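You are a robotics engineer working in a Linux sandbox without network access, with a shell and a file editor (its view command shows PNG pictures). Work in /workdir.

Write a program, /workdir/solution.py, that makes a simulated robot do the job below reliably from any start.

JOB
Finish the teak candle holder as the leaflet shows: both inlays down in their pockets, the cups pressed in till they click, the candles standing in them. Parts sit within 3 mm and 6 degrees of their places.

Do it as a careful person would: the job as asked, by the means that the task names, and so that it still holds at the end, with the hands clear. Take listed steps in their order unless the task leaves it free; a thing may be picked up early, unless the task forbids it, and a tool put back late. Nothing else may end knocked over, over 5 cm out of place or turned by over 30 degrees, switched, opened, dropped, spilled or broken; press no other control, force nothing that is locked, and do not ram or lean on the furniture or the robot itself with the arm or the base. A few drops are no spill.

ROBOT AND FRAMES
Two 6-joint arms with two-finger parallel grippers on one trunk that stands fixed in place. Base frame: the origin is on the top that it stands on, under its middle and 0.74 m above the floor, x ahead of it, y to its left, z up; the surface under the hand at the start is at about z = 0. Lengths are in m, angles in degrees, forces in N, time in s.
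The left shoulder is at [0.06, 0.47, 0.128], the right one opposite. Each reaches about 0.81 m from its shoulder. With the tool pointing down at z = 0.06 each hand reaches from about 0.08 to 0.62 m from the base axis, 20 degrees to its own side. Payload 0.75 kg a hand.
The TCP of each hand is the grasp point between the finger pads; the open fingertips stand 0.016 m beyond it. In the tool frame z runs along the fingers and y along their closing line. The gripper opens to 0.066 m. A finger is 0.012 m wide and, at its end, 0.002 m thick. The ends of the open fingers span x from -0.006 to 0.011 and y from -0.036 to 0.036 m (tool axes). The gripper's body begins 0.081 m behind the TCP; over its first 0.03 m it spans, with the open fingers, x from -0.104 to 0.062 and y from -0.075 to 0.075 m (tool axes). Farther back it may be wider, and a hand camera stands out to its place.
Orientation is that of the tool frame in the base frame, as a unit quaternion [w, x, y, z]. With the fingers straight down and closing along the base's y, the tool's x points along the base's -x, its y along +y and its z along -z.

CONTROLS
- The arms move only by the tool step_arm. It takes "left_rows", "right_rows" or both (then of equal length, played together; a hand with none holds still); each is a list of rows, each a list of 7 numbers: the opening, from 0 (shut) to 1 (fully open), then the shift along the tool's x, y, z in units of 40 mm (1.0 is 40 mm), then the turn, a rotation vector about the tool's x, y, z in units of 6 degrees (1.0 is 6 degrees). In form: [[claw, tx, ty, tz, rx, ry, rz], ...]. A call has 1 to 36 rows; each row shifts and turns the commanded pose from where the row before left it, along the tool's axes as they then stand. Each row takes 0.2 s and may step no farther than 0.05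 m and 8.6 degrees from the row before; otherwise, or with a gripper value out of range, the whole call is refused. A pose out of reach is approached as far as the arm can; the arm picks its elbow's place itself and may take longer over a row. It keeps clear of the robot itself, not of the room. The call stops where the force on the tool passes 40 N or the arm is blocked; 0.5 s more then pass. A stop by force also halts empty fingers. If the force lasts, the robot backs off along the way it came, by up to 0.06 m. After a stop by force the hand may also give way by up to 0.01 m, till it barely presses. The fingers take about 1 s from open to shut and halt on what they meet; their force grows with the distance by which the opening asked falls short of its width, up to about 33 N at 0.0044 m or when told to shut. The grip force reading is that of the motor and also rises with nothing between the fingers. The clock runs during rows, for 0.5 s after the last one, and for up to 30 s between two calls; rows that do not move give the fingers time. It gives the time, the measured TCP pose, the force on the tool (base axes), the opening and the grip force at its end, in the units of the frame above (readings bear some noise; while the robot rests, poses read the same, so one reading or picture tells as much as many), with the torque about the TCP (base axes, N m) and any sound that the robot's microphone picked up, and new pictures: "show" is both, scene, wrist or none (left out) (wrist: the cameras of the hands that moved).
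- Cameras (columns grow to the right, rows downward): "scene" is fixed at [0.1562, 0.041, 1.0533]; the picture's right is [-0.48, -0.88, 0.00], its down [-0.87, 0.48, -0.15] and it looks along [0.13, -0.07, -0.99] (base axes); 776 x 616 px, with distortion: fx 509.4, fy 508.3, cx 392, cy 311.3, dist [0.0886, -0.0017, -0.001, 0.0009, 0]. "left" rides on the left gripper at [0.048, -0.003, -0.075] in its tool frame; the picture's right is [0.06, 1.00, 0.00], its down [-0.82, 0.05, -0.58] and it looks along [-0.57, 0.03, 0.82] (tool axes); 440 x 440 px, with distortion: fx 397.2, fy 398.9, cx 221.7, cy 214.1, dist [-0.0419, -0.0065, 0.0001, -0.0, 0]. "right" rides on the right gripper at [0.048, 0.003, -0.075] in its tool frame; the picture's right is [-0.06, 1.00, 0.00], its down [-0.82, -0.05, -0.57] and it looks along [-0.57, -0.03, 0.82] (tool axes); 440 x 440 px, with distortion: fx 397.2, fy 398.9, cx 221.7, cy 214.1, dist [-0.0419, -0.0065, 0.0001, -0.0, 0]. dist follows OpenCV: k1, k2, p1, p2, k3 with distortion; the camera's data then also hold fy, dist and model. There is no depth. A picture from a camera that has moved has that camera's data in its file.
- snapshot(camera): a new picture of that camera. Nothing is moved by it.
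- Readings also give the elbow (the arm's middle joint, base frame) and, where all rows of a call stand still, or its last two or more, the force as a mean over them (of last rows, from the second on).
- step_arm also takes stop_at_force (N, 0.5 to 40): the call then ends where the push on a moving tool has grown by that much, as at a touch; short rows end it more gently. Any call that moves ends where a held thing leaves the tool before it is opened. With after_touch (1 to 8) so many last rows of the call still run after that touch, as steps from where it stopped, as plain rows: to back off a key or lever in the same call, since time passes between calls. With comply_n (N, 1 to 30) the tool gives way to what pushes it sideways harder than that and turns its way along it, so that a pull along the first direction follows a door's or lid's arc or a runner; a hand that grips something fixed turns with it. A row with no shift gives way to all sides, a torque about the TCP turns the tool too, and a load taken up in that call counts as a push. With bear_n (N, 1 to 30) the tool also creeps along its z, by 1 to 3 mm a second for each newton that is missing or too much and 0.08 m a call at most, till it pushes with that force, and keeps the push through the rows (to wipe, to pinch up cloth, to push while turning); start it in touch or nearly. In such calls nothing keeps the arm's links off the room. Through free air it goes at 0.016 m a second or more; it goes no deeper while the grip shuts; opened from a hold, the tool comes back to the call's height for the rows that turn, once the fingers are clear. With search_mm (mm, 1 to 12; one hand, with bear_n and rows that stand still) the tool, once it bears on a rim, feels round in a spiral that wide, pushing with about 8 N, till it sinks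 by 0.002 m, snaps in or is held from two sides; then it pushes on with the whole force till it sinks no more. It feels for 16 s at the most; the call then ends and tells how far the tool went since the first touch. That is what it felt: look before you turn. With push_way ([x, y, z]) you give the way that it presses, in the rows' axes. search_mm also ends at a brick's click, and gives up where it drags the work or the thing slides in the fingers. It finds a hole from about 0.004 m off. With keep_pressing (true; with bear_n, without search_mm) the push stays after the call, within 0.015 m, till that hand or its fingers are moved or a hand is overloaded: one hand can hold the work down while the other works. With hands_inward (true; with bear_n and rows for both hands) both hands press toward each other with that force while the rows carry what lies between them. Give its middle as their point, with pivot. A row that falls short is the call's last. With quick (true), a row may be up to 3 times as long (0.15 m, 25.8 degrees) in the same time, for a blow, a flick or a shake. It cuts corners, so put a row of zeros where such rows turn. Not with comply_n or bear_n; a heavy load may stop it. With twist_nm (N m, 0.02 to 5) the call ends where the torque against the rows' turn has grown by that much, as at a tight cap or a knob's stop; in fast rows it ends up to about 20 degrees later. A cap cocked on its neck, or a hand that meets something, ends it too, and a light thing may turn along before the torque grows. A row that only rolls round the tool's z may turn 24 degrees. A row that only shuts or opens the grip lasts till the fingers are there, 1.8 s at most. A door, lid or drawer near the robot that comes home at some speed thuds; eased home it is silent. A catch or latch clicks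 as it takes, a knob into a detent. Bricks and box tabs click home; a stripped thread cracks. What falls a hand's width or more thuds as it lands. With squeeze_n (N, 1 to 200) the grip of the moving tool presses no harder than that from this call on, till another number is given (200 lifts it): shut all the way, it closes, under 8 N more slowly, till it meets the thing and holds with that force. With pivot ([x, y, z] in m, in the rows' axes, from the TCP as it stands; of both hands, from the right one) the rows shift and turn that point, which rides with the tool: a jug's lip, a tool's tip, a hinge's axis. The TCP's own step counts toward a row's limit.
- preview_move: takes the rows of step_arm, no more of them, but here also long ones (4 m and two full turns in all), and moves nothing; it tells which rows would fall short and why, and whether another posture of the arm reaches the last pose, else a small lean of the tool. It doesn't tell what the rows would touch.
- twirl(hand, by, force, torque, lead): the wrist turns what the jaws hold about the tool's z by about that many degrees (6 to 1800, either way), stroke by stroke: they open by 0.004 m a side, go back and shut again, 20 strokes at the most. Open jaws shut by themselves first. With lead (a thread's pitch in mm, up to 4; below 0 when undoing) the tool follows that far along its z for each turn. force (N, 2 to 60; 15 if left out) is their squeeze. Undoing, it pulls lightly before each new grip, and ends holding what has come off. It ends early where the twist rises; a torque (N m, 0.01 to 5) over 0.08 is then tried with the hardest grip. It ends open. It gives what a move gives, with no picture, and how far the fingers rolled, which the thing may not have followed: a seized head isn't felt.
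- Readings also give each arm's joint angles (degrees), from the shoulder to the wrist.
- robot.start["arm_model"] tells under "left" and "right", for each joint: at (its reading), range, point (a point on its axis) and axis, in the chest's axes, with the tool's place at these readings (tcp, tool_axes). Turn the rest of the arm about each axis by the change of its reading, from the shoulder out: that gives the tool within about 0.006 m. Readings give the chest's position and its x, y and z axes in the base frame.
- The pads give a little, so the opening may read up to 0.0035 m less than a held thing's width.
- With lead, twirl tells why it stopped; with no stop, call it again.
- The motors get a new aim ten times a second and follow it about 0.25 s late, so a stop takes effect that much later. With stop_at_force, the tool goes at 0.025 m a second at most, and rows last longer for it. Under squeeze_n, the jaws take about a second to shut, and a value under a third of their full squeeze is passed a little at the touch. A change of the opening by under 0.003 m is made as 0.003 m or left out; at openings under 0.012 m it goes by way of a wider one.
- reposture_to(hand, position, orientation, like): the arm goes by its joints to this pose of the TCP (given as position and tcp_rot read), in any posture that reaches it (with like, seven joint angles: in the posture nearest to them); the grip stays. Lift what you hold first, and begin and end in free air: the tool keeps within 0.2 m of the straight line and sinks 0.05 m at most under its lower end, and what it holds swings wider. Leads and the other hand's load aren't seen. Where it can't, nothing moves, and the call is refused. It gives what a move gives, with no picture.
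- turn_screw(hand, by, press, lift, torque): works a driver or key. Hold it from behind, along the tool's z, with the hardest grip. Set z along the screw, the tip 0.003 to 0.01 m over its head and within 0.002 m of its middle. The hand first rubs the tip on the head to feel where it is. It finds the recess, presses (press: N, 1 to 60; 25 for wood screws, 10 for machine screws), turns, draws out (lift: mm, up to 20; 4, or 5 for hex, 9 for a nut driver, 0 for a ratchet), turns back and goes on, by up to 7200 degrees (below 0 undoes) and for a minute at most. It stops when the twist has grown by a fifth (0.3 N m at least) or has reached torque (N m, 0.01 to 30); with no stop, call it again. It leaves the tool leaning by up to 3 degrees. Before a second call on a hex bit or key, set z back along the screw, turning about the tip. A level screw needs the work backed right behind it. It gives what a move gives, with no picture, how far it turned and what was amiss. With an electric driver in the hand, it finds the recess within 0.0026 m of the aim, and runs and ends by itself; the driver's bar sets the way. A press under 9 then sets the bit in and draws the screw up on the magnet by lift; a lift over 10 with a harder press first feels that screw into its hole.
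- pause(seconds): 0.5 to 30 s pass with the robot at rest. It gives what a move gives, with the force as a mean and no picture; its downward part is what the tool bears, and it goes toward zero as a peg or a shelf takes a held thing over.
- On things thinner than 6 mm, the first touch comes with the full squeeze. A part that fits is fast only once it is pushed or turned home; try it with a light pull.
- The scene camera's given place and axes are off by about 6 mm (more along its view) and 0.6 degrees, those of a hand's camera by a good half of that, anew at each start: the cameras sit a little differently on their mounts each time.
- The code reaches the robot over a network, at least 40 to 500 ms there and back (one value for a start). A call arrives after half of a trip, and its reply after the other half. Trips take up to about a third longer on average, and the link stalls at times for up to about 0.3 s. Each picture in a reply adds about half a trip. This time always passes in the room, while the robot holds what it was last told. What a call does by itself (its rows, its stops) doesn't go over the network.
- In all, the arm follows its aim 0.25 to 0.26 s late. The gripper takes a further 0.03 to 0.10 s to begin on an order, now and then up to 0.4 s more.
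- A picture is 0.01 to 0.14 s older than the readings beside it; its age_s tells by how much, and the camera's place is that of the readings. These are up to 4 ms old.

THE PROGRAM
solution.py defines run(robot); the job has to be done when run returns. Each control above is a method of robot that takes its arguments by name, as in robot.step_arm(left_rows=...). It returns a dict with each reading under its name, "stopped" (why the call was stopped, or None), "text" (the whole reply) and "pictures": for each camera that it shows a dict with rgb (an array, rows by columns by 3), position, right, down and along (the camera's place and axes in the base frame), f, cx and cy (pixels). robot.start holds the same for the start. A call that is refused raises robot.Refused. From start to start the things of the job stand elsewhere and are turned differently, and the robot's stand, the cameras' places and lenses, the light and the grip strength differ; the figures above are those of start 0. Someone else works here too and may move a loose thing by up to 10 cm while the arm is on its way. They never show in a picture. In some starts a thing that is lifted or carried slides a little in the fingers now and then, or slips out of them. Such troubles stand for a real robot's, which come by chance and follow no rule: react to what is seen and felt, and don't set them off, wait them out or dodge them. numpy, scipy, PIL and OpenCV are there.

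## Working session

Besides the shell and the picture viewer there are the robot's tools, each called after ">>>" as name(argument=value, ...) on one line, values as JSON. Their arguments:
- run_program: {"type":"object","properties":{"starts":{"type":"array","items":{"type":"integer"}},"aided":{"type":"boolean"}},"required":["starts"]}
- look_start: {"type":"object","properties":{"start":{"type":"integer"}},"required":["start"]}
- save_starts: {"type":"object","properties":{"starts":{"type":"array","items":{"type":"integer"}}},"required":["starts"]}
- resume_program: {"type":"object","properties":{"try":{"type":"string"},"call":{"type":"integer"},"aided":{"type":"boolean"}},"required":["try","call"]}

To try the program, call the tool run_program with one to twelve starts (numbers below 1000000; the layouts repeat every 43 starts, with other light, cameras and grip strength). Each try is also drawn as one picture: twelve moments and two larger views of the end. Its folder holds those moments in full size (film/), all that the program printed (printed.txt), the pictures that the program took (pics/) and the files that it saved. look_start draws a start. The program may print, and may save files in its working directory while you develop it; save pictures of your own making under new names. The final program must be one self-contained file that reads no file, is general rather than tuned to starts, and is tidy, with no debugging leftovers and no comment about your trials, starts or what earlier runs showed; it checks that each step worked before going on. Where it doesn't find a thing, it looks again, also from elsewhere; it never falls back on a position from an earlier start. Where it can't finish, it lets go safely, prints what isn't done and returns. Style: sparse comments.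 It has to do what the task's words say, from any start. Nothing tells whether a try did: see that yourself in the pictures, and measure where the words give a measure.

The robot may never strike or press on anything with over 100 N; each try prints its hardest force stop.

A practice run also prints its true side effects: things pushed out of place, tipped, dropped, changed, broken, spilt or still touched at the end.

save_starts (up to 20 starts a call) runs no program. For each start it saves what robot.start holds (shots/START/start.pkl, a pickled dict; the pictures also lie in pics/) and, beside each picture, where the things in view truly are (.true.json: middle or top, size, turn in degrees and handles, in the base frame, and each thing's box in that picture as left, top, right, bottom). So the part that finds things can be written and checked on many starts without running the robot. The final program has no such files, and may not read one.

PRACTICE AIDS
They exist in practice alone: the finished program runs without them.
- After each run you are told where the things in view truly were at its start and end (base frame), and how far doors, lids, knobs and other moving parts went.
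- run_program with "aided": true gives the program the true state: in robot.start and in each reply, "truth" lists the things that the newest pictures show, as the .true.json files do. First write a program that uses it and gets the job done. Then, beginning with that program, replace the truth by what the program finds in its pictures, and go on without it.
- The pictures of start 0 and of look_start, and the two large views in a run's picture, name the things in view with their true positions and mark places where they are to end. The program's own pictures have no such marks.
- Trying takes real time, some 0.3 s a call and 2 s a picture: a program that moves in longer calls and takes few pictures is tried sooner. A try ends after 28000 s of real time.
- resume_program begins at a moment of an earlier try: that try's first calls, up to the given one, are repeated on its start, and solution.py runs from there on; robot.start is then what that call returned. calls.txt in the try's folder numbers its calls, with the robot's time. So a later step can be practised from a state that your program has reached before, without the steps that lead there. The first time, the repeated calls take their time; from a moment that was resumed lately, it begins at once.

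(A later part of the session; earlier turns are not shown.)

```bash
cd /workdir && cat src/d_scene.py; cat dev/spy.py dev/shim.py dev/drop.py
```

```text
# ---------------------------------------------------------------- what stands where

JOINT_DOUBT = np.array([0.8, 0.8, 0.9, 2.6, 2.0, 2.0]) * DEG
JOINT_PLAY = np.array([0.15, 0.2, 0.25, 0.35, 0.45, 0.35]) * DEG
PLACES = TOP[16:-18:7, 30:-28:7].reshape(-1, 3)
SOUGHT_AT = {'slab': [0.05, SLAB_Z], 'part': [0.025], 'candle': [0.03, 0.17]}


def kind_of(name):
    return 'candle' if name in CANDLES else 'slab' if name == 'slab' else 'part'


def bump(centre, width):
    return np.exp(-0.5 * (norm((PLACES - centre)[:, :2], axis=1) / width) ** 2)


def flipped(pose):
    return pose @ about(INLAY.middle, turn('y', np.pi))


def canonical(thing):
    """Of the poses that look alike, the one with the top up and, for a turned part, with a level y axis."""
    pose, axis = thing.pose, thing.pose[:3, 2]
    if thing.shape is INLAY:
        return flipped(pose) if axis[2] < 0 else pose
    return shift(*pose[:3, 3]) @ turn('z', np.arctan2(axis[1], axis[0])) @ turn('y', lean(pose))


def nearest_copy(shape, pose, reference):
    """Of the poses that look alike, the one that is turned least from the reference."""
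    if shape is INLAY:
        copies = [pose] + [pose @ about(INLAY.middle, turn(axis, np.pi)) for axis in 'xyz']
        return max(copies, key=lambda copy: np.trace(copy[:3, :3].T @ reference[:3, :3]))
    between = pose[:3, :3].T @ reference[:3, :3]
    return pose @ turn('z', np.arctan2(between[1, 0] - between[0, 1], between[0, 0] + between[1, 1]))


class Assembly:
    """The slab and the parts in it, with the edges that one view can show."""
    middle, span, distance = SLAB.middle, SLAB.span, SLAB.distance

    def __init__(self, view, slab, seated):
        rows = [visible_edges(view, slab, seated)]
        for thing in seated:
            edges = visible_edges(view, thing, [slab] + [t for t in seated if t is not thing])
            weight = 0.05 if thing.name in CANDLES else 0.4
            rows.append(np.c_[carry(thing.seat, edges[:, :3]), edges[:, 3:] @ thing.seat[:3, :3].T,
                              np.full(len(edges), weight)])
        self.lines = np.vstack(rows)

    def edges(self, eye):
        return self.lines


class Scene:
    """Keeps the things' poses, and a Kalman filter over both arms' reading errors and the slab's place."""

    def __init__(self, robot):
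        self.latches = []
        self.arms = [Arm(robot, side, self.latches) for side in ('left', 'right')]
        self.slab, self.slab_known = Thing('slab', SLAB, shift(z=-1) @ turn('z', -np.pi / 2)), False
        self.rack = None
        self.loose, self.fitted = [], []
        self.lost, self.dropped = set(), set()
        doubt = np.r_[JOINT_DOUBT, [2 * MM] * 3]
        self.covariance = np.diag(np.r_[doubt, doubt, 0, 0, 0] ** 2)
        self.rng = np.random.default_rng(0)
        self.unseen = {'slab': bump([0.34, 0, 0], 0.15), 'part': 0.1 + (PLACES[:, 1] > -0.2),
                       'candle': 0.05 + bump([0.36, -0.3, 0], 0.1)}
        self.stations = [self.list_stations(arm) for arm in self.arms]
        self.parked = set()

    def things(self, *but):
        known = [self.slab, self.rack] + self.loose + self.fitted
        return [t for t in known if t is not None and t not in but]

    def outstanding(self, name):
        return COUNTS[name] - sum(t.name == name for t in self.fitted)

    def latched(self, seat):
        """Whether the last sound from this hole was its cup clicking in, rather than popping out."""
        for place, click in reversed(self.latches):
            if HOLES[np.abs(HOLES - carry(inv(self.slab.pose), place)[0]).argmin()] == seat[0, 3]:
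                return click
        return False

    def doubt_slab(self):
        """Allows for the slab having slid."""
        self.covariance[18:, 18:] += np.diag([4 * MM, 4 * MM, 1.5 * DEG]) ** 2

    def sight_slab(self, view, load=(), doubt=1.0):
        """The fit of the slab with all that sits in it, and the frame that its covariance is about; or None."""
        seated = [t for t in self.things() if t.seat is not None]
        others = self.things(self.slab, *seated) + list(load)
        holder = Thing('slab', Assembly(view, self.slab, seated), self.slab.pose)
        edges = visible_edges(view, holder, others)
        points = carry(holder.pose, edges[edges[:, 6] > 0.2, :3])
        if len(points):
            points = points[view.shows(view.project(points))]
        if len(points) < 18 or view.eye[2] < SLAB_Z + 0.03:
            return None
        middle = points.mean(0)
        ray = middle - view.eye
        steps = np.arange(-2, 3) if doubt > 0.5 else np.arange(-1, 2)
        turns, scales = grid(steps * 2 * DEG * doubt, steps * 0.02)
        guesses = [shift(*ray * s) @ about(middle, turn('z', a)) @ holder.pose for a, s in zip(turns, scales)]
        found = locate(view, holder, others, guesses, 0.035 * doubt * view.focal[0] / norm(ray),
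                       doubt * np.array([0.02] * 3 + [4 * DEG] * 3), False, shift(*middle))
        return (found, shift(*middle)) if found.score > 0.45 and found.count > 30 else None

    def calibrate(self, arm, found, anchor):
        first, q = 9 * self.arms.index(arm), arm.q
        slab = self.slab.pose

        def change(state):
            tool = shift(*state[first + 6:first + 9]) @ arm.pose_at(q + state[first:first + 6])
            moved = shift(*state[18:20]) @ slab @ turn('z', state[20])
            return to_step(inv(anchor) @ arm.pose_at(q) @ inv(tool) @ moved @ inv(slab) @ anchor)

        slopes = np.array([change(1e-5 * row) / 1e-5 for row in np.eye(21)]).T
        joints = slopes[:, first:first + 6]
        noise = 4 * found.covariance + joints * JOINT_PLAY ** 2 @ joints.T + np.diag([MM / 2] * 3 + [DEG / 5] * 3) ** 2
        miss = to_step(inv(anchor) @ found.pose @ inv(slab) @ anchor)
        spread = inv(slopes @ self.covariance @ slopes.T + noise)
        surprise = np.sqrt(miss @ spread @ miss)
        if surprise >= 8:
            self.doubt_slab()
        else:
            gain = self.covariance @ slopes.T @ spread
            state = gain @ miss
            self.covariance = (np.eye(21) - gain @ slopes) @ self.covariance
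            for k, each in enumerate(self.arms):
                each.error = each.error + state[9 * k:9 * k + 9]
            self.place_slab(shift(*state[18:20]) @ slab @ turn('z', state[20]))
        return surprise < 8

    def place_slab(self, pose):
        self.slab.pose = pose
        for thing in self.things():
            if thing.seat is not None:
                thing.pose = pose @ thing.seat

    def go(self, arm, q, opening=None):
        """Takes the arm to these joint angles for a picture, with the other one out of the way."""
        for other in self.arms:
            if other is not arm:
                self.park(other)
        self.parked.discard(arm)
        if opening is not None:
            arm.claw = opening / FULL_OPENING
        arm.travel(find_route(arm, q, self.things(), self.rng), self.things(), look=True)

    def park(self, arm):
        if arm not in self.parked:
            q = arm.joints_for(shift(0.25, 0.48 * arm.sign, 0.27) @ facing(0, 0))
            arm.travel(find_route(arm, q, self.things(), self.rng), self.things())
            self.parked.add(arm)

    def look(self, arm, names=COUNTS):
        """Takes in the hand camera's picture: the slab first, then the loose parts."""
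        view = arm.view()
        if not self.slab_known:
            self.spot(view)
        if self.slab_known:
            sighting = self.sight_slab(view, arm.load, 1 if arm.sightings < 1 else 0.4)
            if sighting and self.calibrate(arm, *sighting):
                arm.sightings += sighting[0].count / 300
                view = arm.view()
            if arm.sightings >= 0.6:
                self.take_stock(view, names)
        return view

    def spot(self, view):
        """Looks for the slab all over the view. The parts in it hide some of its footprint."""
        (pose, share), before = spot_slab(view), self.slab.pose
        self.unseen['slab'] *= np.where(self.covered(view, np.eye(4)[None], 'slab')[0], 0.2, 1)
        if share > 0.15:
            self.unseen['slab'] += share * bump(pose[:3, 3], 0.07)
        pose = pose if pose[:3, 0] @ before[:3, 0] > 0 else pose @ turn('z', np.pi)
        for guess in [before] + [pose] * int(share > 0.66 - 0.07 * len(self.fitted)):
            self.place_slab(guess)
            sighting = self.sight_slab(view)
            if sighting and sighting[0].score > 0.6 and sighting[0].count > 120:
                self.slab_known = True
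                self.covariance[18:] = self.covariance[:, 18:] = 0
                self.covariance[18:, 18:] = np.diag([0.02, 0.02, 4 * DEG]) ** 2
                return
        self.place_slab(before)

    def track(self, view, thing, reach):
        """Refits a resting part."""
        ray = thing.centre - view.eye
        guesses = [shift(*unit(ray) * depth) @ thing.pose for depth in np.linspace(-0.6, 0.6, 5) * reach]
        tilt = (1.5 if lean(thing.pose) < 6 * DEG else 3) * DEG
        found = locate(view, thing, self.things(thing), guesses, reach * view.focal[0] / norm(ray),
                       [reach, reach, min(reach / 3, 3 * MM), tilt, tilt, 4 * DEG], level=False)
        pose = nearest_copy(thing.shape, found.pose, thing.pose)
        return pose if found.score > 0.45 and found.count > 25 else None

    def take_stock(self, view, names):
        for name in names:
            if not self.outstanding(name):
                continue
            known = [t for t in self.loose if t.name == name]
            others = self.things(*known)
            found = discover(view, name, others)
            if name in CANDLES and not found and not known:
                found = self.look_in_rack(view, name) or (discover(view, name, others, True) if self.rack else [])
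            if name in self.dropped and name not in CANDLES:
                found += discover(view, name, others + [t for t, _ in found], slab=self.slab)
            elif name in self.dropped and not known:
                found += [f for lying in (False, True) for f in discover(view, name, others, lying, self.slab)]
                found = sorted(found, key=lambda f: -f[1])[:1]
            for thing, merit in found:
                twins = [t for t in known if name in CANDLES or norm(t.centre - thing.centre) < 0.027]
                known = [t for t in known if t not in twins]
                self.loose = [t for t in self.loose if t not in twins[1:]] + [thing] * (not twins)
                rank = merit - norm(thing.centre - view.eye)
                if not twins or rank > twins[0].rank - 0.05:
                    kept = twins[0] if twins else thing
                    kept.pose, kept.rank = canonical(thing), rank
            for thing in known:
                if name not in CANDLES and self.is_gone(view, thing):
                    self.lose(thing)
        if names:
            for kind in ('part', 'candle'):
                self.unseen[kind] *= np.where(self.covered(view, np.eye(4)[None], kind)[0], 0.15, 1)
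        self.find_rack()

    def standing_candles(self):
        return [t for t in self.loose if t.name in CANDLES and t.pose[2, 3] < 0.04 and lean(t.pose) < 10 * DEG]

    def look_in_rack(self, view, name):
        """The candles start in a row, so two of them tell where the third may stand."""
        feet = [t.pose[:3, 3] * [1, 1, 0] for t in self.standing_candles()]
        if self.rack is not None:
            places = carry(self.rack.pose, np.outer([-1, 0, 1], [RACK_PITCH, 0, 0])) * [1, 1, 0]
        elif len(feet) == 2:
            step = RACK_PITCH * unit(feet[1] - feet[0])
            apart = norm(feet[1] - feet[0]) > 1.5 * RACK_PITCH
            places = [feet[0] + step] if apart else [feet[0] - step, feet[1] + step]
        else:
            return []
        found = [identify(view, name, place, self.things(), expected=True) for place in places
                 if all(norm(place - foot) > 0.03 for foot in feet)]
        return sorted((f for f in found if f[0] and f[1] > 0.3), key=lambda f: -f[1])[:1]

    def find_rack(self):
        candles = self.standing_candles()
        if len(candles) == 3:
            feet = np.array([t.pose[:2, 3] for t in candles])
            spans = norm(feet - np.median(feet, axis=0), axis=1)
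            along = np.linalg.svd(feet - feet.mean(0))[2][0]
            if spans.max() < 1.5 * RACK_PITCH:
                pose = shift(*feet.mean(0), BOARD_Z + 2 * RACK.half[2]) @ turn('z', np.arctan2(along[1], along[0]))
                self.rack = Thing('rack', RACK, pose)
            elif self.rack is None:
                self.loose.remove(candles[spans.argmax()])

    def is_gone(self, view, thing):
        pixel, distance = view.project(thing.centre[None]), norm(thing.centre - view.eye)
        if distance > min(0.45, 1.7 * view.eye[2]) or not view.shows(pixel)[0]:
            return False
        around = view.silhouette(thing.centre + 1.5 * (carry(thing.pose, thing.shape.hull) - thing.centre)) > 0
        return (view.room[around].min() > 1 and (view.evidence[thing.name][around] > 0.5).mean() < 0.04
                and not any(hidden(thing.centre[None], view.eye, other)[0] for other in self.things(thing)))

    def lose(self, thing):
        """Forgets a part and marks its surroundings for a new search."""
        self.loose = [t for t in self.loose if t is not thing]
        self.lost.add(thing.name)
        if thing.centre[2] > 0.06:
            self.dropped.add(thing.name)
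        kind = kind_of(thing.name)
        self.unseen[kind] = np.maximum(self.unseen[kind], 0.05 + 3 * bump(thing.centre, 0.08))

    def covered(self, view, motions, kind):
        """For the view moved by each motion, the places that it shows well."""
        good = np.ones((len(motions), len(PLACES)), bool)
        eyes = carry(motions, view.eye[None])
        for z in SOUGHT_AT[kind]:
            points = PLACES + z * UP
            pixels = np.clip(view.project(carry(inv(motions), points)), -9, 2000)
            distance = norm(points - eyes, axis=-1)
            good &= sample(view.room, pixels) > 0.022 * view.focal[0] / distance
            good &= distance < np.minimum(0.5, 1.7 * (eyes[..., 2] - z) + z)
            if kind == 'candle':
                good &= norm((points - eyes)[..., :2], axis=-1) > 0.07
            if kind != 'slab' and z < SLAB_Z:
                crossing = points + (eyes - points) * (SLAB_Z - z) / (eyes[..., 2:] - z)
                gap = np.minimum(self.slab.distance((points + crossing) / 2), self.slab.distance(crossing))
                good &= (gap > 0.015) | (self.slab.spans(points) & bool(self.dropped))
        return good

    @staticmethod
    def list_stations(arm):
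        x, y, azimuth, tilt = grid([0.14, 0.22, 0.3, 0.38], np.arange(-0.08, 0.45, 0.085) * arm.sign,
                                   np.arange(-150, 151, 30) * DEG, np.array([-26, -10, 8]) * DEG)
        q = arm.joints_for(shift(x, y, 0.27) @ facing(azimuth, tilt))
        return q[in_range(q)]

    def search(self, kind, done, arms=None, views=14):
        """Looks from one station after another, where most of what is still unseen will show."""
        for _ in range(views):
            if done():
                return True
            options = []
            for arm, q in zip(self.arms, self.stations):
                if arms and arm not in arms:
                    continue
                shown = self.covered(arm.template, arm.pose_at(q), kind) @ self.unseen[kind]
                effort = 0.06 * np.abs(q - arm.q).max(1) + 0.1 * (arm in self.parked)
                worth = shown / self.unseen[kind].sum() / (1 + 2 * effort)
                for k in np.argsort(-worth)[:25]:
                    if clearance(arm, q[k][None], self.things(), hand_balls(FULL_OPENING), True)[0] > 0.025:
                        options.append((worth[k], arm, k))
                        break
            if not options:
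                break
            _, arm, k = max(options, key=lambda option: option[0])
            index = self.arms.index(arm)
            q = self.stations[index][k]
            self.stations[index] = np.delete(self.stations[index], k, 0)
            self.go(arm, q, FULL_OPENING)
            self.look(arm)
        return done()

    def peer(self, point, arms, near=None, distance=0.21, but=()):
        """Brings a hand camera to a clear view of the point from above, if possible near these joint angles."""
        azimuth, tilt, away = grid(np.arange(0, 360, 15) * DEG, np.arange(-45, 16, 10) * DEG,
                                   distance + np.array([0, 0.03, 0.07]))
        things, options = self.things(), []
        for arm in arms:
            tools = facing(azimuth, tilt)
            rays = tools[:, :3, :3] @ unit(arm.template.rays(arm.template.centre + [0, 20]))
            eyes = point - rays * away[:, None]
            tools[:, :3, 3] = eyes - tools[:, :3, :3] @ arm.mount[:3, 3]
            q = arm.joints_for(tools)
            cost = (np.abs(q - (arm.q if near is None else near)) @ [1, 1, 1, 0.4, 0.4, 0.25] + 12 * (away - distance)
                    + 3 * np.abs(np.arccos(-rays[:, 2]) - 27 * DEG) + (arm in self.parked))
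            for k in np.argsort(np.where(in_range(q), cost, np.inf))[:in_range(q).sum()]:
                around = point + 0.02 * ring(1, 0, 6)[:, :3]
                if clearance(arm, q[k][None], things, hand_balls(FULL_OPENING), True)[0] > 0.02:
                    covers = np.mean([hidden(around, eyes[k], t).mean() for t in self.things(*but)]) * len(things)
                    options.append((cost[k] + 6 * covers, arm, q[k]))
                    if not covers:
                        break
        if not options:
            raise Trouble('no place to look from')
        _, arm, q = min(options, key=lambda option: option[0])
        self.go(arm, q, FULL_OPENING)
        return arm

    def count(self, name):
        return sum(t.name == name for t in self.loose)

    def find_slab(self, anew=False):
        if anew:
            self.slab_known = False
            self.unseen['slab'] = 1e-3 + bump(self.slab.centre, 0.08)
        if not self.search('slab', lambda: self.slab_known, [arm for arm in self.arms if arm.held is None]):
            raise Trouble('the slab is not found')

    def find(self, name):
        """Searches for what has gone missing, and makes sure of one part of this name."""
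        for lost in sorted(self.lost):
            self.search(kind_of(lost), lambda: self.count(lost) >= self.outstanding(lost), views=10)
            self.lost.discard(lost)
        if not self.search(kind_of(name), lambda: self.count(name)):
            self.unseen[kind_of(name)] += 0.05
            raise Trouble(f'the {name} is not found')

    def survey(self):
        """Finds the slab, gauges both arms against it, and then finds the parts."""
        for arm in self.arms[::-1] + self.arms[1:]:
            if not arm.sightings:
                self.look(arm)
        self.find_slab()
        for arm in self.arms[::-1]:
            def gauged():
                self.unseen['slab'] = 1e-3 + bump(self.slab.centre, 0.06)
                return arm.sightings > 1.5

            self.search('slab', gauged, [arm], views=4)
        for name, count in COUNTS.items():
            self.search(kind_of(name), lambda: self.count(name) >= count, views=6)
        if not self.search('candle', lambda: self.rack is not None):
            raise Trouble('the candles are not found')


# ======== dev spy
np.set_printoptions(precision=1, suppress=True, linewidth=200)
NOTE = []
_LOG = open('spy.txt', 'a')
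_U = np.array([1e3, 1e3, 1e3, 57.3, 57.3, 57.3])
def say(*a):
    r = globals().get('REC')
    print('%3d' % (len(r.log) - 1 if r else 0), *a, file=_LOG, flush=True)
def _wrap(owner, name, after=None, before=None):
    f = owner[name] if isinstance(owner, dict) else getattr(owner, name)
    def g(*a, **k):
        if before: before(*a, **k)
        try: r = f(*a, **k)
        except Trouble as e:
            if not getattr(e, 'told', 0): say('TROUBLE', name, e); e.told = 1
            raise
        if after: after(r, *a, **k)
        return r
    owner.__setitem__(name, g) if isinstance(owner, dict) else setattr(owner, name, g)
def _keep(tag, arm, things):
    NOTE.append((len(REC.log) - 1, tag, arm.side, arm.pose, arm.mount, arm.opening, [(t.name, t.pose.copy()) for t in things]))
def _tilt(g): return -np.degrees(np.arctan2(inv(g)[0, 2], -inv(g)[2, 2]))
_wrap(globals(), 'plan_move', lambda m, *a: say('plan', m.thing.name, m.thing.centre * 1e3, 'lean %.0f' % (lean(m.thing.pose) / DEG), m.arm.side, 'tilt %.0f' % _tilt(m.tool), 'final', m.final, 'cost %.1f' % m.cost))
_wrap(Scene, 'survey', lambda r, s: say('survey', s.slab.pose[:2, 3] * 1e3, '%.1f' % (heading(s.slab.pose) / DEG), [(t.name[:3], (t.centre[:2] * 1e3).round().tolist(), round(lean(t.pose) / DEG)) for t in s.loose]))
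_wrap(Scene, 'look', lambda r, s, arm, *a, **k: _keep('look', arm, s.things()))
def _keepv(tag, view, things):
    side = [k for k in REC.log[-1][2]['pictures'] if k != 'scene']
    NOTE.append((len(REC.log) - 1, tag, side[0] if side else 'left', view.pose, np.eye(4), 0, things))
_wrap(Scene, 'track', lambda r, s, view, t, *a: (_keepv('track %s' % (r is not None), view, [(t.name, t.pose if r is None else r)]), r is None and say('track failed')))
_wrap(Job, 'inspect', lambda r, j, arm, t, *a, **k: (_keep('inspect', arm, [t]), say('inspect', t.name, t.centre * 1e3, 'lean %.0f' % (lean(t.pose) / DEG))))
_wrap(Scene, 'lose', lambda r, s, t: say('lose', t.name, t.centre * 1e3))
_wrap(Job, 'pick', lambda r, j, m: say('picked', 'open %.1f' % (m.arm.opening * 1e3), 'F', m.arm.reading('finger_force'), 'off', to_step(inv(m.tool @ TIP) @ inv(m.arm.in_hand) @ TIP) * _U))
def _loc(r, *a, **k): _loc.last = r
_wrap(globals(), 'locate', _loc)
_wrap(globals(), 'locate_held', _loc)
def _hold(r, j, arm, view, firm=0):
    _hold.last = _loc.last; _keep('hold %.2f' % _loc.last.score, arm, arm.load)
    if _loc.last.score < .55: say('HOLD %.2f' % _loc.last.score, r)
_wrap(Job, 'check_hold', _hold)
def _slab(r, *a, **k): _slab.last = r
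_wrap(Scene, 'sight_slab', _slab)
def _line(tag, arm, home, more=''):
    say(' ', tag, to_step(inv(home) @ arm.pose @ arm.in_hand) * _U, more, 'Fz', arm.reading('ft_force')[2])
def _meas(r, j, arm, seat, *a, **k):
    if r is None: return say('NO SLAB')
    f = _slab.last[0] if _slab.last else Fit(j.scene.slab.pose, 0, 0, 0); NOTE[-1][-1].append(('slab', f.pose)); NOTE[-1][-1].extend((t.name, f.pose @ t.seat) for t in j.scene.fitted)
    _meas.home = r; say('  see %.2f %.2f/%d' % (_hold.last.score, f.score, f.count), 'h %.1f' % (place_over(arm, r)[2] * 1e3), 'tip', (inv(TIP) @ arm.in_hand)[:3, 3] * 1e3, '%.1f' % _tilt(inv(arm.in_hand)))
_wrap(Job, 'sight_seat', _meas)
_wrap(Arm, 'land', lambda r, arm, goal, run_up, gain, sink=0: sink and _line('peck', arm, _meas.home))
_wrap(Job, 'lower', lambda r, j, arm, home: _line('low', arm, home))
_wrap(Arm, 'press', lambda r, arm, done: _line('press', arm, _meas.home, '%s %s' % (done(), np.array(arm.reading('ft_force')))))
_wrap(Job, 'shows_seated', lambda r, j, arm, t: say('seated', t.name, r))
_wrap(Scene, 'calibrate', lambda r, *a: r or say('SURPRISE'))
def _sent(r, arm, *a, **k):
    extra = [l for l in arm.reply['text'].splitlines() if not l.startswith(('t:', 'heard: snap', 'left joints', 'right joints', 'left_', 'right_', 'chest', 'stops so far'))]
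    if extra: say('TEXT', extra)
_wrap(Arm, 'send', _sent)
for _n in ('approach', 'set_down', 'insert', 'confirm', 'advance', 'recover'): _wrap(Job, _n)
_wrap(Scene, 'find')
_wrap(Job, 'fit_in', lambda r, j, arm, seat: say('FITTED', j.scene.fitted[-1].name, 't', arm.reply['t']))


# ======== dev shim
import pickle as _pk, traceback as _tb, time as _time
class _Rec:
    def __init__(s, robot):
        s._r = robot; s.start = robot.start; s.Refused = robot.Refused; s.log = []; s._keep('start', {}, robot.start)
    def _keep(s, name, kw, r):
        c = dict(r); c.pop('text', None) if name == 'start' else None
        c['pictures'] = {k: {**p, 'rgb': cv2.imencode('.png', np.ascontiguousarray(p['rgb']))[1]} for k, p in r.get('pictures', {}).items()}
        s.log.append((name, kw, c))
    def __getattr__(s, name):
        def f(**kw):
            r = getattr(s._r, name)(**kw); s._keep(name, kw, r); return r
        return f
_run = run
def run(robot):
    rec = _Rec(robot); t0 = _time.time(); c0 = _time.process_time()
    globals()['REC'] = rec
    try:
        _run(rec)
    except Exception:
        print('CRASH', _tb.format_exc()[-160:]); open('spy.txt', 'a').write(_tb.format_exc())
    finally:
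        _pk.dump(rec.log, open('log.pkl', 'wb'))
        if 'NOTE' in globals(): _pk.dump(NOTE, open('note.pkl', 'wb'))
        print('wall %.0f cpu %.0f pics %d' % (_time.time() - t0, _time.process_time() - c0, sum(len(e[2]['pictures']) for e in rec.log)))


# ======== dev: rehearse recovery by letting a part go in mid-carry
_follow = Arm.follow
_DROPS = {}
def _dropping(arm, path, look=False, free=True, extra=()):
    if not _DROPS:
        rng = np.random.default_rng(int(abs(arm.robot.start['left_ft_force'][0] * 1e3 + arm.robot.start['right_ft_force'][1] * 1e5 + arm.robot.start['left_position'][0] * 1e4)))
        _DROPS.update(n=0, plan=DROP_PLAN(rng)); say('DROP PLAN', _DROPS['plan'])
    if arm.held is not None and arm.held.name in _DROPS['plan'] and (sys._getframe(1).f_code.co_name == 'travel' or _DROPS['plan'][arm.held.name] == 0):
        share = _DROPS['plan'].pop(arm.held.name) or 0.85
        poses = arm.pose_at(np.array(path))[:, :3, 3]
        way = np.r_[0, np.cumsum(norm(np.diff(poses, axis=0), axis=1))]
        k = max(1, int(np.searchsorted(way, share * way[-1])))
        _follow(arm, path[:k + 1], False, False)
        say('DROPPING', arm.held.name, arm.load[0].centre * 1e3)
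        arm.grip(arm.opening + 0.008); arm.grip(0); arm.grip(0)
        raise Trouble('rehearsed slip')
    return _follow(arm, path, look, free, extra)
Arm.follow = _dropping
import sys
def DROP_PLAN(rng):
    return {'inlay': float(rng.choice([0, .1, .25, .9, .95])), 'cup': float(rng.choice([0, .1, .25, .9, .95])), str(rng.choice(list(CANDLES))): float(rng.choice([0, 0, .04, .1, .18, .3]))}
```

```bash
cd /workdir && cat src/b_vision.py
```

```text
# ---------------------------------------------------------------- pictures

# One finger's corners, y counted from its pad: two at the tip, four at the root.
FINGER = np.array([(8.3, 0, 15.7), (-1.4, 0, 15.4), (-26.6, 6.5, -60.2), (-26.6, 28, -60.2), (26.2, 28, -60.5),
                   (26.2, 6.5, -60.5), (8.3, 1, 15.7)]) * MM
OPPONENTS = np.array([[0.33, 0.34, 0.33], [1.2, -1.2, 0], [0.45, 0.45, -0.9]], np.float32)
DIRECTIONS = 12
MARGIN = 130


def sample(image, pixels):
    rows = pixels.reshape(len(pixels), -1, 2).astype(np.float32)
    values = cv2.remap(image, rows, None, cv2.INTER_LINEAR, borderMode=cv2.BORDER_REPLICATE)
    return values.reshape(pixels.shape[:-1] + image.shape[2:])


def camera_pose(picture):
    u, _, v = np.linalg.svd(np.array([picture['right'], picture['down'], picture['along']], float).T)
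    return frame(u @ v, picture['position'])


def finger_corners(opening):
    corners = FINGER + [0, opening / 2, 0]
    return corners, corners * [1, -1, 1]


class View:
    def __init__(self, picture, pose):
        self.pose = pose
        self.focal = np.array([picture['f'], picture.get('fy', picture['f'])])
        self.centre = np.array([picture['cx'], picture['cy']])
        self.dist = np.array(picture.get('dist', np.zeros(5)), float)
        self.rgb = picture['rgb'].astype(np.float32)
        self.size = np.array(self.rgb.shape[1::-1])
        self.image = cv2.GaussianBlur(self.rgb @ OPPONENTS.T, (0, 0), 0.9)
        self.light = cv2.GaussianBlur(self.image[..., 0], (0, 0), 5) + 14
        self.blind = np.zeros(self.light.shape, np.uint8)

    @property
    def eye(self):
        return self.pose[:3, 3]

    def project(self, points):
        points = carry(inv(self.pose), points)
        plane = points[..., :2] / np.maximum(points[..., 2:], MM)
        r2 = np.minimum((plane ** 2).sum(-1, keepdims=True), 1.2)
        return plane * (1 + r2 * (self.dist[0] + r2 * self.dist[1])) * self.focal + self.centre

    def rays(self, pixels):
        plane = bent = (np.asarray(pixels, float) - self.centre) / self.focal
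        for _ in range(4):
            r2 = (plane ** 2).sum(-1, keepdims=True)
            plane = bent / (1 + r2 * (self.dist[0] + r2 * self.dist[1]))
        return np.concatenate([plane, np.ones_like(plane[..., :1])], -1) @ self.pose[:3, :3].T

    def ground(self, pixels, z):
        """Where the pixels' rays reach the height z."""
        rays = self.rays(pixels)
        return self.eye + rays * (z - self.eye[2]) / np.minimum(rays[..., 2:], -0.05)

    def shows(self, pixels):
        inside = ((pixels > 2) & (pixels < self.size - 3)).all(-1)
        return inside & (sample(self.blind, np.clip(pixels, -9, 2000)) == 0)

    def silhouette(self, points):
        mask = np.zeros_like(self.blind)
        pixels = np.clip(self.project(points), -3000, 3000)
        return cv2.fillConvexPoly(mask, cv2.convexHull(np.round(pixels).astype(np.int32)), 1)

    def hide_fingers(self, tool, opening):
        left, right = (self.silhouette(carry(tool, corners)) for corners in finger_corners(opening))
        self.blind = cv2.dilate(left | right, np.ones((9, 9), np.uint8))

    @cached_property
    def halved(self):
        (f, fy), (cx, cy) = self.focal / 2, self.centre / 2 - 0.25
        rgb = cv2.resize(self.rgb, None, fx=0.5, fy=0.5, interpolation=cv2.INTER_AREA)
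        view = View(dict(rgb=rgb, f=f, fy=fy, cx=cx, cy=cy, dist=self.dist), self.pose)
        view.blind = np.ascontiguousarray(self.blind[::2, ::2])
        return view

    @cached_property
    def room(self):
        """Each pixel's distance from the picture's border and the fingers."""
        return cv2.distanceTransform(np.pad(1 - self.blind, 1), cv2.DIST_L2, 3)[1:-1, 1:-1]

    @cached_property
    def evidence(self):
        """How much each pixel looks like each material. The tint does not change with the light's warmth."""
        red, green, blue = np.moveaxis(np.log(cv2.GaussianBlur(self.rgb, (0, 0), 1.8) + 4), -1, 0)
        tint = red - 1.68 * green + 0.68 * blue
        bare = (self.blind == 0) & (tint > -0.14) & (tint < 0.06)
        if bare.sum() > 5000:
            tint = tint - np.clip(np.percentile(tint[bare], 65), -0.05, 0.04)
        width = int(np.clip(0.012 * self.focal[0] / norm(self.ground(self.centre, 0.02) - self.eye), 8, 35)) * 2 + 1

        def contrast(values, scale):
            usual = np.median(values[bare]) if bare.any() else 0
            small = np.clip(128 + 40 * np.where(bare, values - usual, 0)[::4, ::4] / scale, 0, 255).astype(np.uint8)
            around = cv2.resize(cv2.medianBlur(small, width).astype(np.float32), tuple(map(int, self.size)))
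            return (values - usual) / scale - (around - 128) / 40

        bright, paler, bluer = contrast(green, 0.35), contrast(-tint, 0.05), contrast(blue - green, 0.1)
        yellow = np.clip((-tint - 0.11) / 0.06, 0, 1)
        plain = (cv2.dilate(yellow, np.ones((7, 7))) < 0.9) & (tint < 0.05)
        maps = {'slab': (tint - 0.03) / 0.05, 'cup': yellow * (red > green - 0.01),
                'short candle': yellow * (red < green - 0.01),
                'inlay': plain * (0.7 * np.minimum(paler, 1.1) + 0.4 * np.clip(bright, -0.2, 1) * (bluer < 0.3)),
                'middling candle': plain * (bluer - 0.3), 'tall candle': plain * np.minimum(bright, 1.8 + bluer)}
        return {name: np.clip(values, 0, 1).astype(np.float32) for name, values in maps.items()}

    @cached_property
    def edge_maps(self):
        """For each direction of the normal, how much of an edge lies at or next to each pixel."""
        gx, gy = (cv2.Sobel(self.image, cv2.CV_32F, *d, scale=1 / 8) / self.light[..., None] for d in ((1, 0), (0, 1)))
        xx, xy, yy = ((a * b).sum(-1) for a, b in ((gx, gx), (gx, gy), (gy, gy)))
        maps = []
        for a in np.arange(DIRECTIONS) * np.pi / DIRECTIONS:
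            across = np.maximum(np.cos(a) ** 2 * xx + np.sin(2 * a) * xy + np.sin(a) ** 2 * yy, 0)
            strength = np.maximum(np.sqrt(across) - np.sqrt(np.maximum(xx + yy - across, 0)), 0)
            strength = cv2.GaussianBlur(saturate(strength).astype(np.float32), (0, 0), 1.0)
            maps.append(np.pad(np.where(self.blind, 0, strength - 0.2), MARGIN).astype(np.float32))
        return np.array(maps)


def saturate(strength):
    return strength ** 2 / (strength ** 2 + 0.025 ** 2)


def hidden(points, eye, thing, own=False):
    """Which points the thing hides from the eye."""
    rays = unit(eye - points)
    if own:
        steps = np.array([0.6, 1.2, 2, 3, 4.5, 6.5, 9, 12, 15, 19, 24, 30, 38]) * MM + np.zeros((len(points), 1))
        slack = -0.2 * MM
    else:
        nearest = ((thing.centre - points) * rays).sum(1, keepdims=True)
        steps = np.clip(nearest + np.linspace(-1, 1, 25) * thing.shape.span, 0, norm(eye - points, axis=1)[:, None])
        slack = np.minimum(0.1 * steps - 0.3 * MM, 2 * MM)
    return (thing.distance(points[:, None] + rays[:, None] * steps[..., None]) < slack).any(1)


def visible_edges(view, thing, others):
    """The thing's edge rows that nothing hides, in its own frame."""
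    edges = thing.shape.edges(carry(inv(thing.pose), view.eye))
    points = carry(thing.pose, edges[:, :3])
    seen = ~hidden(points, view.eye, thing, own=True)
    for other in others:
        if segment_distance(other.centre, thing.centre, view.eye) < thing.shape.span + other.shape.span:
            seen &= ~hidden(points, view.eye, other)
    return edges[seen]


def trace(view, pose, edges):
    """Pixels and unit normals of edge rows."""
    pixels = view.project(carry(pose, edges[:, :3]))
    along = unit(view.project(carry(pose, edges[:, :3] + 1e-4 * edges[:, 3:6])) - pixels)
    return pixels, along[:, ::-1] * [1, -1]


def slide(view, thing, others, reach, level=True):
    """Shifts the thing in the picture, by up to reach pixels, to where its edges match best."""
    edges = visible_edges(view, thing, others)
    pixels, normals = trace(view, thing.pose, edges)
    reach = int(min(reach, MARGIN // 2 - 1))
    near = ((pixels > -reach) & (pixels < view.size + reach)).all(1)
    if near.sum() < 8:
        return -1.0, thing.pose
    bins = np.round(np.arctan2(normals[:, 1], normals[:, 0]) / np.pi * DIRECTIONS).astype(int) % DIRECTIONS
    total = np.zeros((2 * reach + 1, 2 * reach + 1), np.float32)
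    for (u, v), k in zip(np.round(pixels[near]).astype(int) + MARGIN, bins[near]):
        total += view.edge_maps[k, v - reach:v + reach + 1, u - reach:u + reach + 1]
    v, u = np.unravel_index(total.argmax(), total.shape)
    middle = carry(thing.pose, edges[near, :3].mean(0))
    pixel = view.project(middle) + [u - reach, v - reach]
    if level:
        goal = view.ground(pixel, middle[2])
    else:
        goal = view.eye + view.rays(pixel) * ((middle - view.eye) @ view.pose[:3, 2])
    return total.max() / (near.sum() + 20), shift(*goal - middle) @ thing.pose


Fit = namedtuple('Fit', 'pose score count covariance')


def fit(view, thing, others, spread, anchor=None, start=None, reaches=(6, 4, 3, 2, 2)):
    """Refines the thing's pose on the picture's edges.

    The pose it has is the prior, with the spread (six figures) about the anchor frame. The score is
    the share of its visible edges that the picture bears out.
    """
    anchor = shift(*thing.centre) if anchor is None else anchor
    local = inv(anchor) @ thing.pose
    step = np.zeros(6) if start is None else to_step(inv(anchor) @ start @ inv(local))
    prior = np.diag(np.asarray(spread, float) ** -2)
    for reach in reaches:
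        moved = anchor @ to_frame(step)
        edges = visible_edges(view, Thing(thing.name, thing.shape, moved @ local), others)
        if len(edges) >= 8:
            edges = edges[view.shows(view.project(carry(moved @ local, edges[:, :3])))]
        if len(edges) < 8:
            return Fit(thing.pose, 0.0, 0, inv(prior))
        pixels, normals = trace(view, moved @ local, edges)
        offsets, strength = nearest_edges(view, pixels, normals, reach)
        points = carry(moved @ local, edges[:, :3])
        pull = np.stack([((view.project(points + 1e-5 * axis) - pixels) * normals).sum(1) / 1e-5
                         for axis in anchor[:3, :3].T], 1)
        slopes = np.hstack([pull, np.cross((points - moved[:3, 3]) @ anchor[:3, :3], pull)])
        trust = strength * (edges[:, 6] if edges.shape[1] > 6 else 1)
        change = np.zeros(6)
        for _ in range(4):
            weights = trust / (1 + ((offsets - slopes @ change) / (0.3 * reach)) ** 2) ** 2
            information = slopes.T * weights @ slopes + prior
            change = np.linalg.solve(information, slopes.T @ (weights * offsets) - prior @ step)
        step = np.r_[step[:3] + change[:3],
                     (Rotation.from_rotvec(change[3:]) * Rotation.from_rotvec(step[3:])).as_rotvec()]
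    support = strength * np.exp(-((offsets - slopes @ change) / 1.3) ** 2)
    return Fit(anchor @ to_frame(step) @ local, support.mean(), len(edges), inv(information))


def locate(view, thing, others, guesses, reach, spread, level=True, anchor=None, tries=3, loose=False):
    """Tries the guessed poses all over reach pixels and returns the best fit.

    With loose, the prior is the guess rather than the pose that the thing has.
    """
    coarse = view.halved if reach > 28 else view
    reach *= coarse.focal[0] / view.focal[0]
    slid = [slide(coarse, Thing(thing.name, thing.shape, guess), others, reach, level) for guess in guesses]
    fits = []
    for _, pose in sorted(slid, key=lambda found: -found[0])[:tries]:
        prior = Thing(thing.name, thing.shape, pose) if loose else thing
        rough = fit(coarse, prior, others, spread, anchor, pose, reaches=(6, 4, 3))
        fits.append(fit(view, prior, others, spread, anchor, rough.pose, reaches=(3, 2, 2)))
    return max(fits, key=explained)


def explained(found):
    return (found.score - 0.3) * found.count / (found.count + 80)


def nearest_edges(view, pixels, normals, reach):
    """Along each normal, the offset and the strength of the likeliest edge."""
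    s = np.arange(-reach - 1, reach + 1.1, 0.5)
    line = pixels[:, None] + normals[:, None] * s[:, None]
    side = 1.3 * normals[:, None, ::-1] * [1, -1]
    profile = (sample(view.image, line - side) + sample(view.image, line) + sample(view.image, line + side)) / 3
    slope = norm(profile[:, 2:] - profile[:, :-2], axis=-1) / sample(view.light, pixels)[:, None]
    before, here, after = slope[:, :-2], slope[:, 1:-1], slope[:, 2:]
    peak = (here >= before) & (here > after) & view.shows(line[:, 2:-2])
    offsets = s[2:-2] + 0.25 * (before - after) / np.minimum(before - 2 * here + after, -1e-9)
    best = np.where(peak, saturate(here) * here ** 0.25 * np.exp(-(s[2:-2] / reach) ** 2), 0).argmax(1)
    rows = np.arange(len(pixels)), best
    return np.where(peak, offsets, 0)[rows], (saturate(here) * peak)[rows]


class Fingers:
    """The edges of both fingers that the hand's camera sees against the room."""
    middle, span = np.zeros(3), 0.08

    def __init__(self, opening):
        self.lines = np.vstack([segment(a, a + (b - a) * share, count) for c in finger_corners(opening)
                                for a, b, share, count in ((c[0], c[1], 1, 10), (c[1], c[2], 0.7, 24),
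                                                           (c[6], c[4], 0.4, 20))])

    def distance(self, points):
        return np.ones(points.shape[:-1])

    def edges(self, eye):
        return self.lines


def find_mount(picture, tool, opening):
    """The camera's true place on the hand, from where it sees the fingers."""
    mount = inv(tool) @ camera_pose(picture)
    guesses = [shift(*mount[:3, 2] * depth) for depth in np.arange(-11, 11.1, 1.25) * MM]
    found = locate(View(picture, mount), Thing('fingers', Fingers(opening), np.eye(4)), [], guesses, 55,
                   [3 * MM] * 3 + [0.35 * DEG] * 3, False, mount)
    return inv(found.pose) @ mount, found.score


# ---------------------------------------------------------------- finding things

CELL = 3 * MM
TOP = np.stack(np.meshgrid(np.arange(0.03, 0.58, CELL), np.arange(-0.6, 0.58, CELL), 0, indexing='ij'), -1)[:, :, 0]


def from_above(view, image, levels):
    """The image laid on the top at each height; NaN where it is out of sight."""
    pixels = [np.clip(view.project(TOP + z * UP), -9, 2000) for z in levels]
    return np.array([np.where(view.shows(p), sample(image, p), np.nan) for p in pixels])


def peak(scores):
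    index = np.unravel_index(scores.argmax(), scores.shape)
    return scores[index], TOP[index]


def spot_slab(view):
    """The likeliest pose of the slab by its teak footprint, and the share of the footprint that shows."""
    layers = from_above(view, view.evidence['slab'], [0.025, 0.06, SLAB_Z - 4 * MM])
    footprint = np.where(np.isnan(layers[-1]), 0, 2 * np.nan_to_num(layers, nan=1).min(0) - 1).astype(np.float32)
    offsets = np.stack(np.meshgrid(*[np.arange(-48, 49) * CELL] * 2, 0, indexing='ij'), -1)[:, :, 0]
    found = []
    for yaw in np.arange(0, 180, 3) * DEG:
        inside = (SLAB.distance(carry(turn('z', -yaw), offsets - 0.01 * UP)) < 0).astype(np.float32)
        share, place = peak(cv2.filter2D(footprint, -1, inside / inside.sum(), borderType=cv2.BORDER_CONSTANT))
        found.append((shift(*place + SLAB_Z * UP) @ turn('z', yaw), share))
    return max(found, key=lambda f: f[1])


def stances(name, lying, on_slab):
    """Ways in which a part can rest: how odd each is, and its poses with the middle over the origin.

    On the slab, it may also be sunk or cocked in a seat.
    """
    shape = SHAPES[name]
    halves, circle = np.arange(0, 180, 12), np.arange(0, 360, 15)
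    if name == 'inlay':
        ways = [(0, 'y', [0], halves, 12), (0.04, 'xy', [-18, 18], halves, 13), (0.04, 'y', [90], halves, 10),
                (0.12, 'x', [90], halves, 24)]
        sunk = [(0, 'y', [0], halves, 0), (0.04, 'xy', [-14, 14], halves, 6), (0.04, 'y', [-35, 35], halves, 8),
                (0.04, 'y', [-70, -52, 52, 70], halves, 9)]
    elif name == 'cup':
        ways = [(0, 'y', [0], [0], 18.5), (0.04, 'y', [77], circle, 15), (0.08, 'y', [102], circle, 15),
                (0.1, 'y', [180], [0], 18.5)]
        sunk = [(0, 'y', [0], [0], 2), (0.02, 'y', [12, 24, 38], circle, 9)]
    elif lying:
        yaws = np.arange(0, 360, 6)
        ways, sunk = [(0, 'y', [90], yaws, 11), (0.05, 'y', [77, 103], yaws, 26), (0.05, 'y', [62], yaws, 34)], []
    else:
        ways, sunk = ([(0, 'y', [0], [0], shape.height / 2 / MM - depth)] for depth in (0, 12))
    return [(odd, [shift(z=(6 + z) * MM) @ turn('z', yaw * DEG) @ turn(axis, tip * DEG) @ shift(*-shape.middle)
                   for yaw in yaws for axis in axes for tip in tips])
            for odd, axes, tips, yaws, z in ways + sunk * on_slab]


def agreement(view, thing, usable):
    """How much more the thing's outline holds of its material than a band round it does."""
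    inside = view.silhouette(carry(thing.pose, thing.shape.hull))
    band = (cv2.dilate(inside, np.ones((15, 15))) > cv2.dilate(inside, np.ones((5, 5)))) & usable
    inside = (inside > 0) & usable
    if inside.sum() < 150 or band.sum() < 50:
        return 0.0
    return view.evidence[thing.name][inside].mean() - view.evidence[thing.name][band].mean()


def free_pixels(view, things, floor):
    """The pixels that none of the things takes up which rise well above the floor."""
    taken = view.blind.copy()
    for thing in things:
        hull = carry(thing.pose, thing.shape.hull)
        if thing.name != 'rack' and hull[:, 2].max() > floor + 0.01 and carry(inv(view.pose), thing.centre)[2] > 0.03:
            grown = 17 if thing.name in CANDLES else 1
            taken |= cv2.dilate(view.silhouette(hull), np.ones((grown, grown)))
    return taken == 0


def identify(view, name, place, others, lying=False, expected=False):
    """The part's best stance near the place, with its merit. Where it is expected, its colour need not tell."""
    shape, usable = SHAPES[name], free_pixels(view, others, place[2])
    reach = (0.07 if lying else 0.03 if expected else 0.016) * view.focal[0] / norm(place - view.eye)
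    outward = unit((place - view.eye) * [1, 1, 0])
    tilt = (1.5 if name in CANDLES and not lying else 4.5) * DEG
    best, merit = None, 0
    for odd, poses in stances(name, lying, bool(place[2] > 0)):
        steps = np.arange(-4, 5) * 0.012 if name in CANDLES else [-0.008, 0, 0.008]
        guesses = [shift(*place + outward * d) @ pose for pose in poses for d in (steps if len(poses) == 1 else [0])]
        found = locate(view, Thing(name, shape, guesses[0]), others, guesses, reach,
                       [0.01, 0.01, 4 * MM, tilt, tilt, 0.2], loose=True)
        thing = Thing(name, shape, found.pose)
        whole = found.count / max(len(visible_edges(view, thing, [])), 1)
        match = agreement(view, thing, usable)
        value = explained(found) + 0.3 * match - odd
        if found.score > 0.45 and match > (0.03 if expected else 0.2) and value > merit:
            best, merit = thing if whole > 0.6 else None, value
    return best, merit


def discover(view, name, others, lying=False, slab=None):
    """All parts of this name that the view shows besides the others: on the board, or on the slab's top."""
    shape, found = SHAPES[name], []
    standing, floor = name in CANDLES and not lying, SLAB_Z - 6 * MM if slab else 0
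    levels = floor + (np.linspace(0.045, shape.height - 0.01, 6) if standing else np.array([0.024]))
    layers = from_above(view, view.evidence[name] * free_pixels(view, others, floor), levels)
    scores = np.nan_to_num(layers, nan=0.2).mean(0).astype(np.float32)
    scores = cv2.GaussianBlur(scores, (0, 0), 1.0 if standing else 2.4)
    distance = norm(TOP - view.eye, axis=-1)
    scores[(distance > min(0.56, 1.9 * view.eye[2])) | (room_distance(TOP + 0.04 * UP) < 0.005)] = 0
    if standing:
        scores[norm((TOP - view.eye)[..., :2], axis=-1) < 0.05] = 0
    if slab:
        scores[~slab.spans(TOP)] = 0
    for _ in range(4):
        score, place = peak(scores)
        if score < 0.36:
            break
        thing, merit = identify(view, name, place + floor * UP, others + [t for t, _ in found], lying)
        scores[norm(TOP - place, axis=-1) < 0.022] = 0
        if thing and merit > (0.38 if name in CANDLES else 0.34):
            found.append((thing, merit))
            covered = cv2.dilate(view.silhouette(carry(thing.pose, shape.hull)), np.ones((9, 9)))
            scores[np.nan_to_num(from_above(view, covered, levels)).max(0) > 0] = 0
    return sorted(found, key=lambda f: -f[1])[:1 if name in CANDLES else 3]


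def locate_held(view, part, pinch, others, firm):
    """Refits a part that may have swung or slid between the fingers. With firm, only an obvious slide counts."""
    play = np.r_[np.array([3, 1, 2]) * MM, np.array([2, 4, 2]) * DEG]
    reach = 0.004 * view.focal[0] / norm(part.centre - view.eye)
    spread = play * [0.02, 0.5, 0.02, 1, 1, 1] if firm else play
    found = locate(view, part, others, [part.pose], reach, spread, False, pinch)
    if found.score < 0.55 or part.name in CANDLES:
        swings, drops = grid(np.arange(-30, 31, 5) * DEG if found.score < 0.55 else [0],
                             np.arange(-4, 33 if part.name in CANDLES else 13, 4) * MM)
        guesses = shift(z=-drops) @ pinch @ turn('y', swings) @ inv(pinch) @ part.pose
        wider = locate(view, part, others, guesses, 2 * reach, play, False, pinch, tries=6, loose=True)
        if explained(wider) > explained(found) + 0.03:
            return wider
    return found
```

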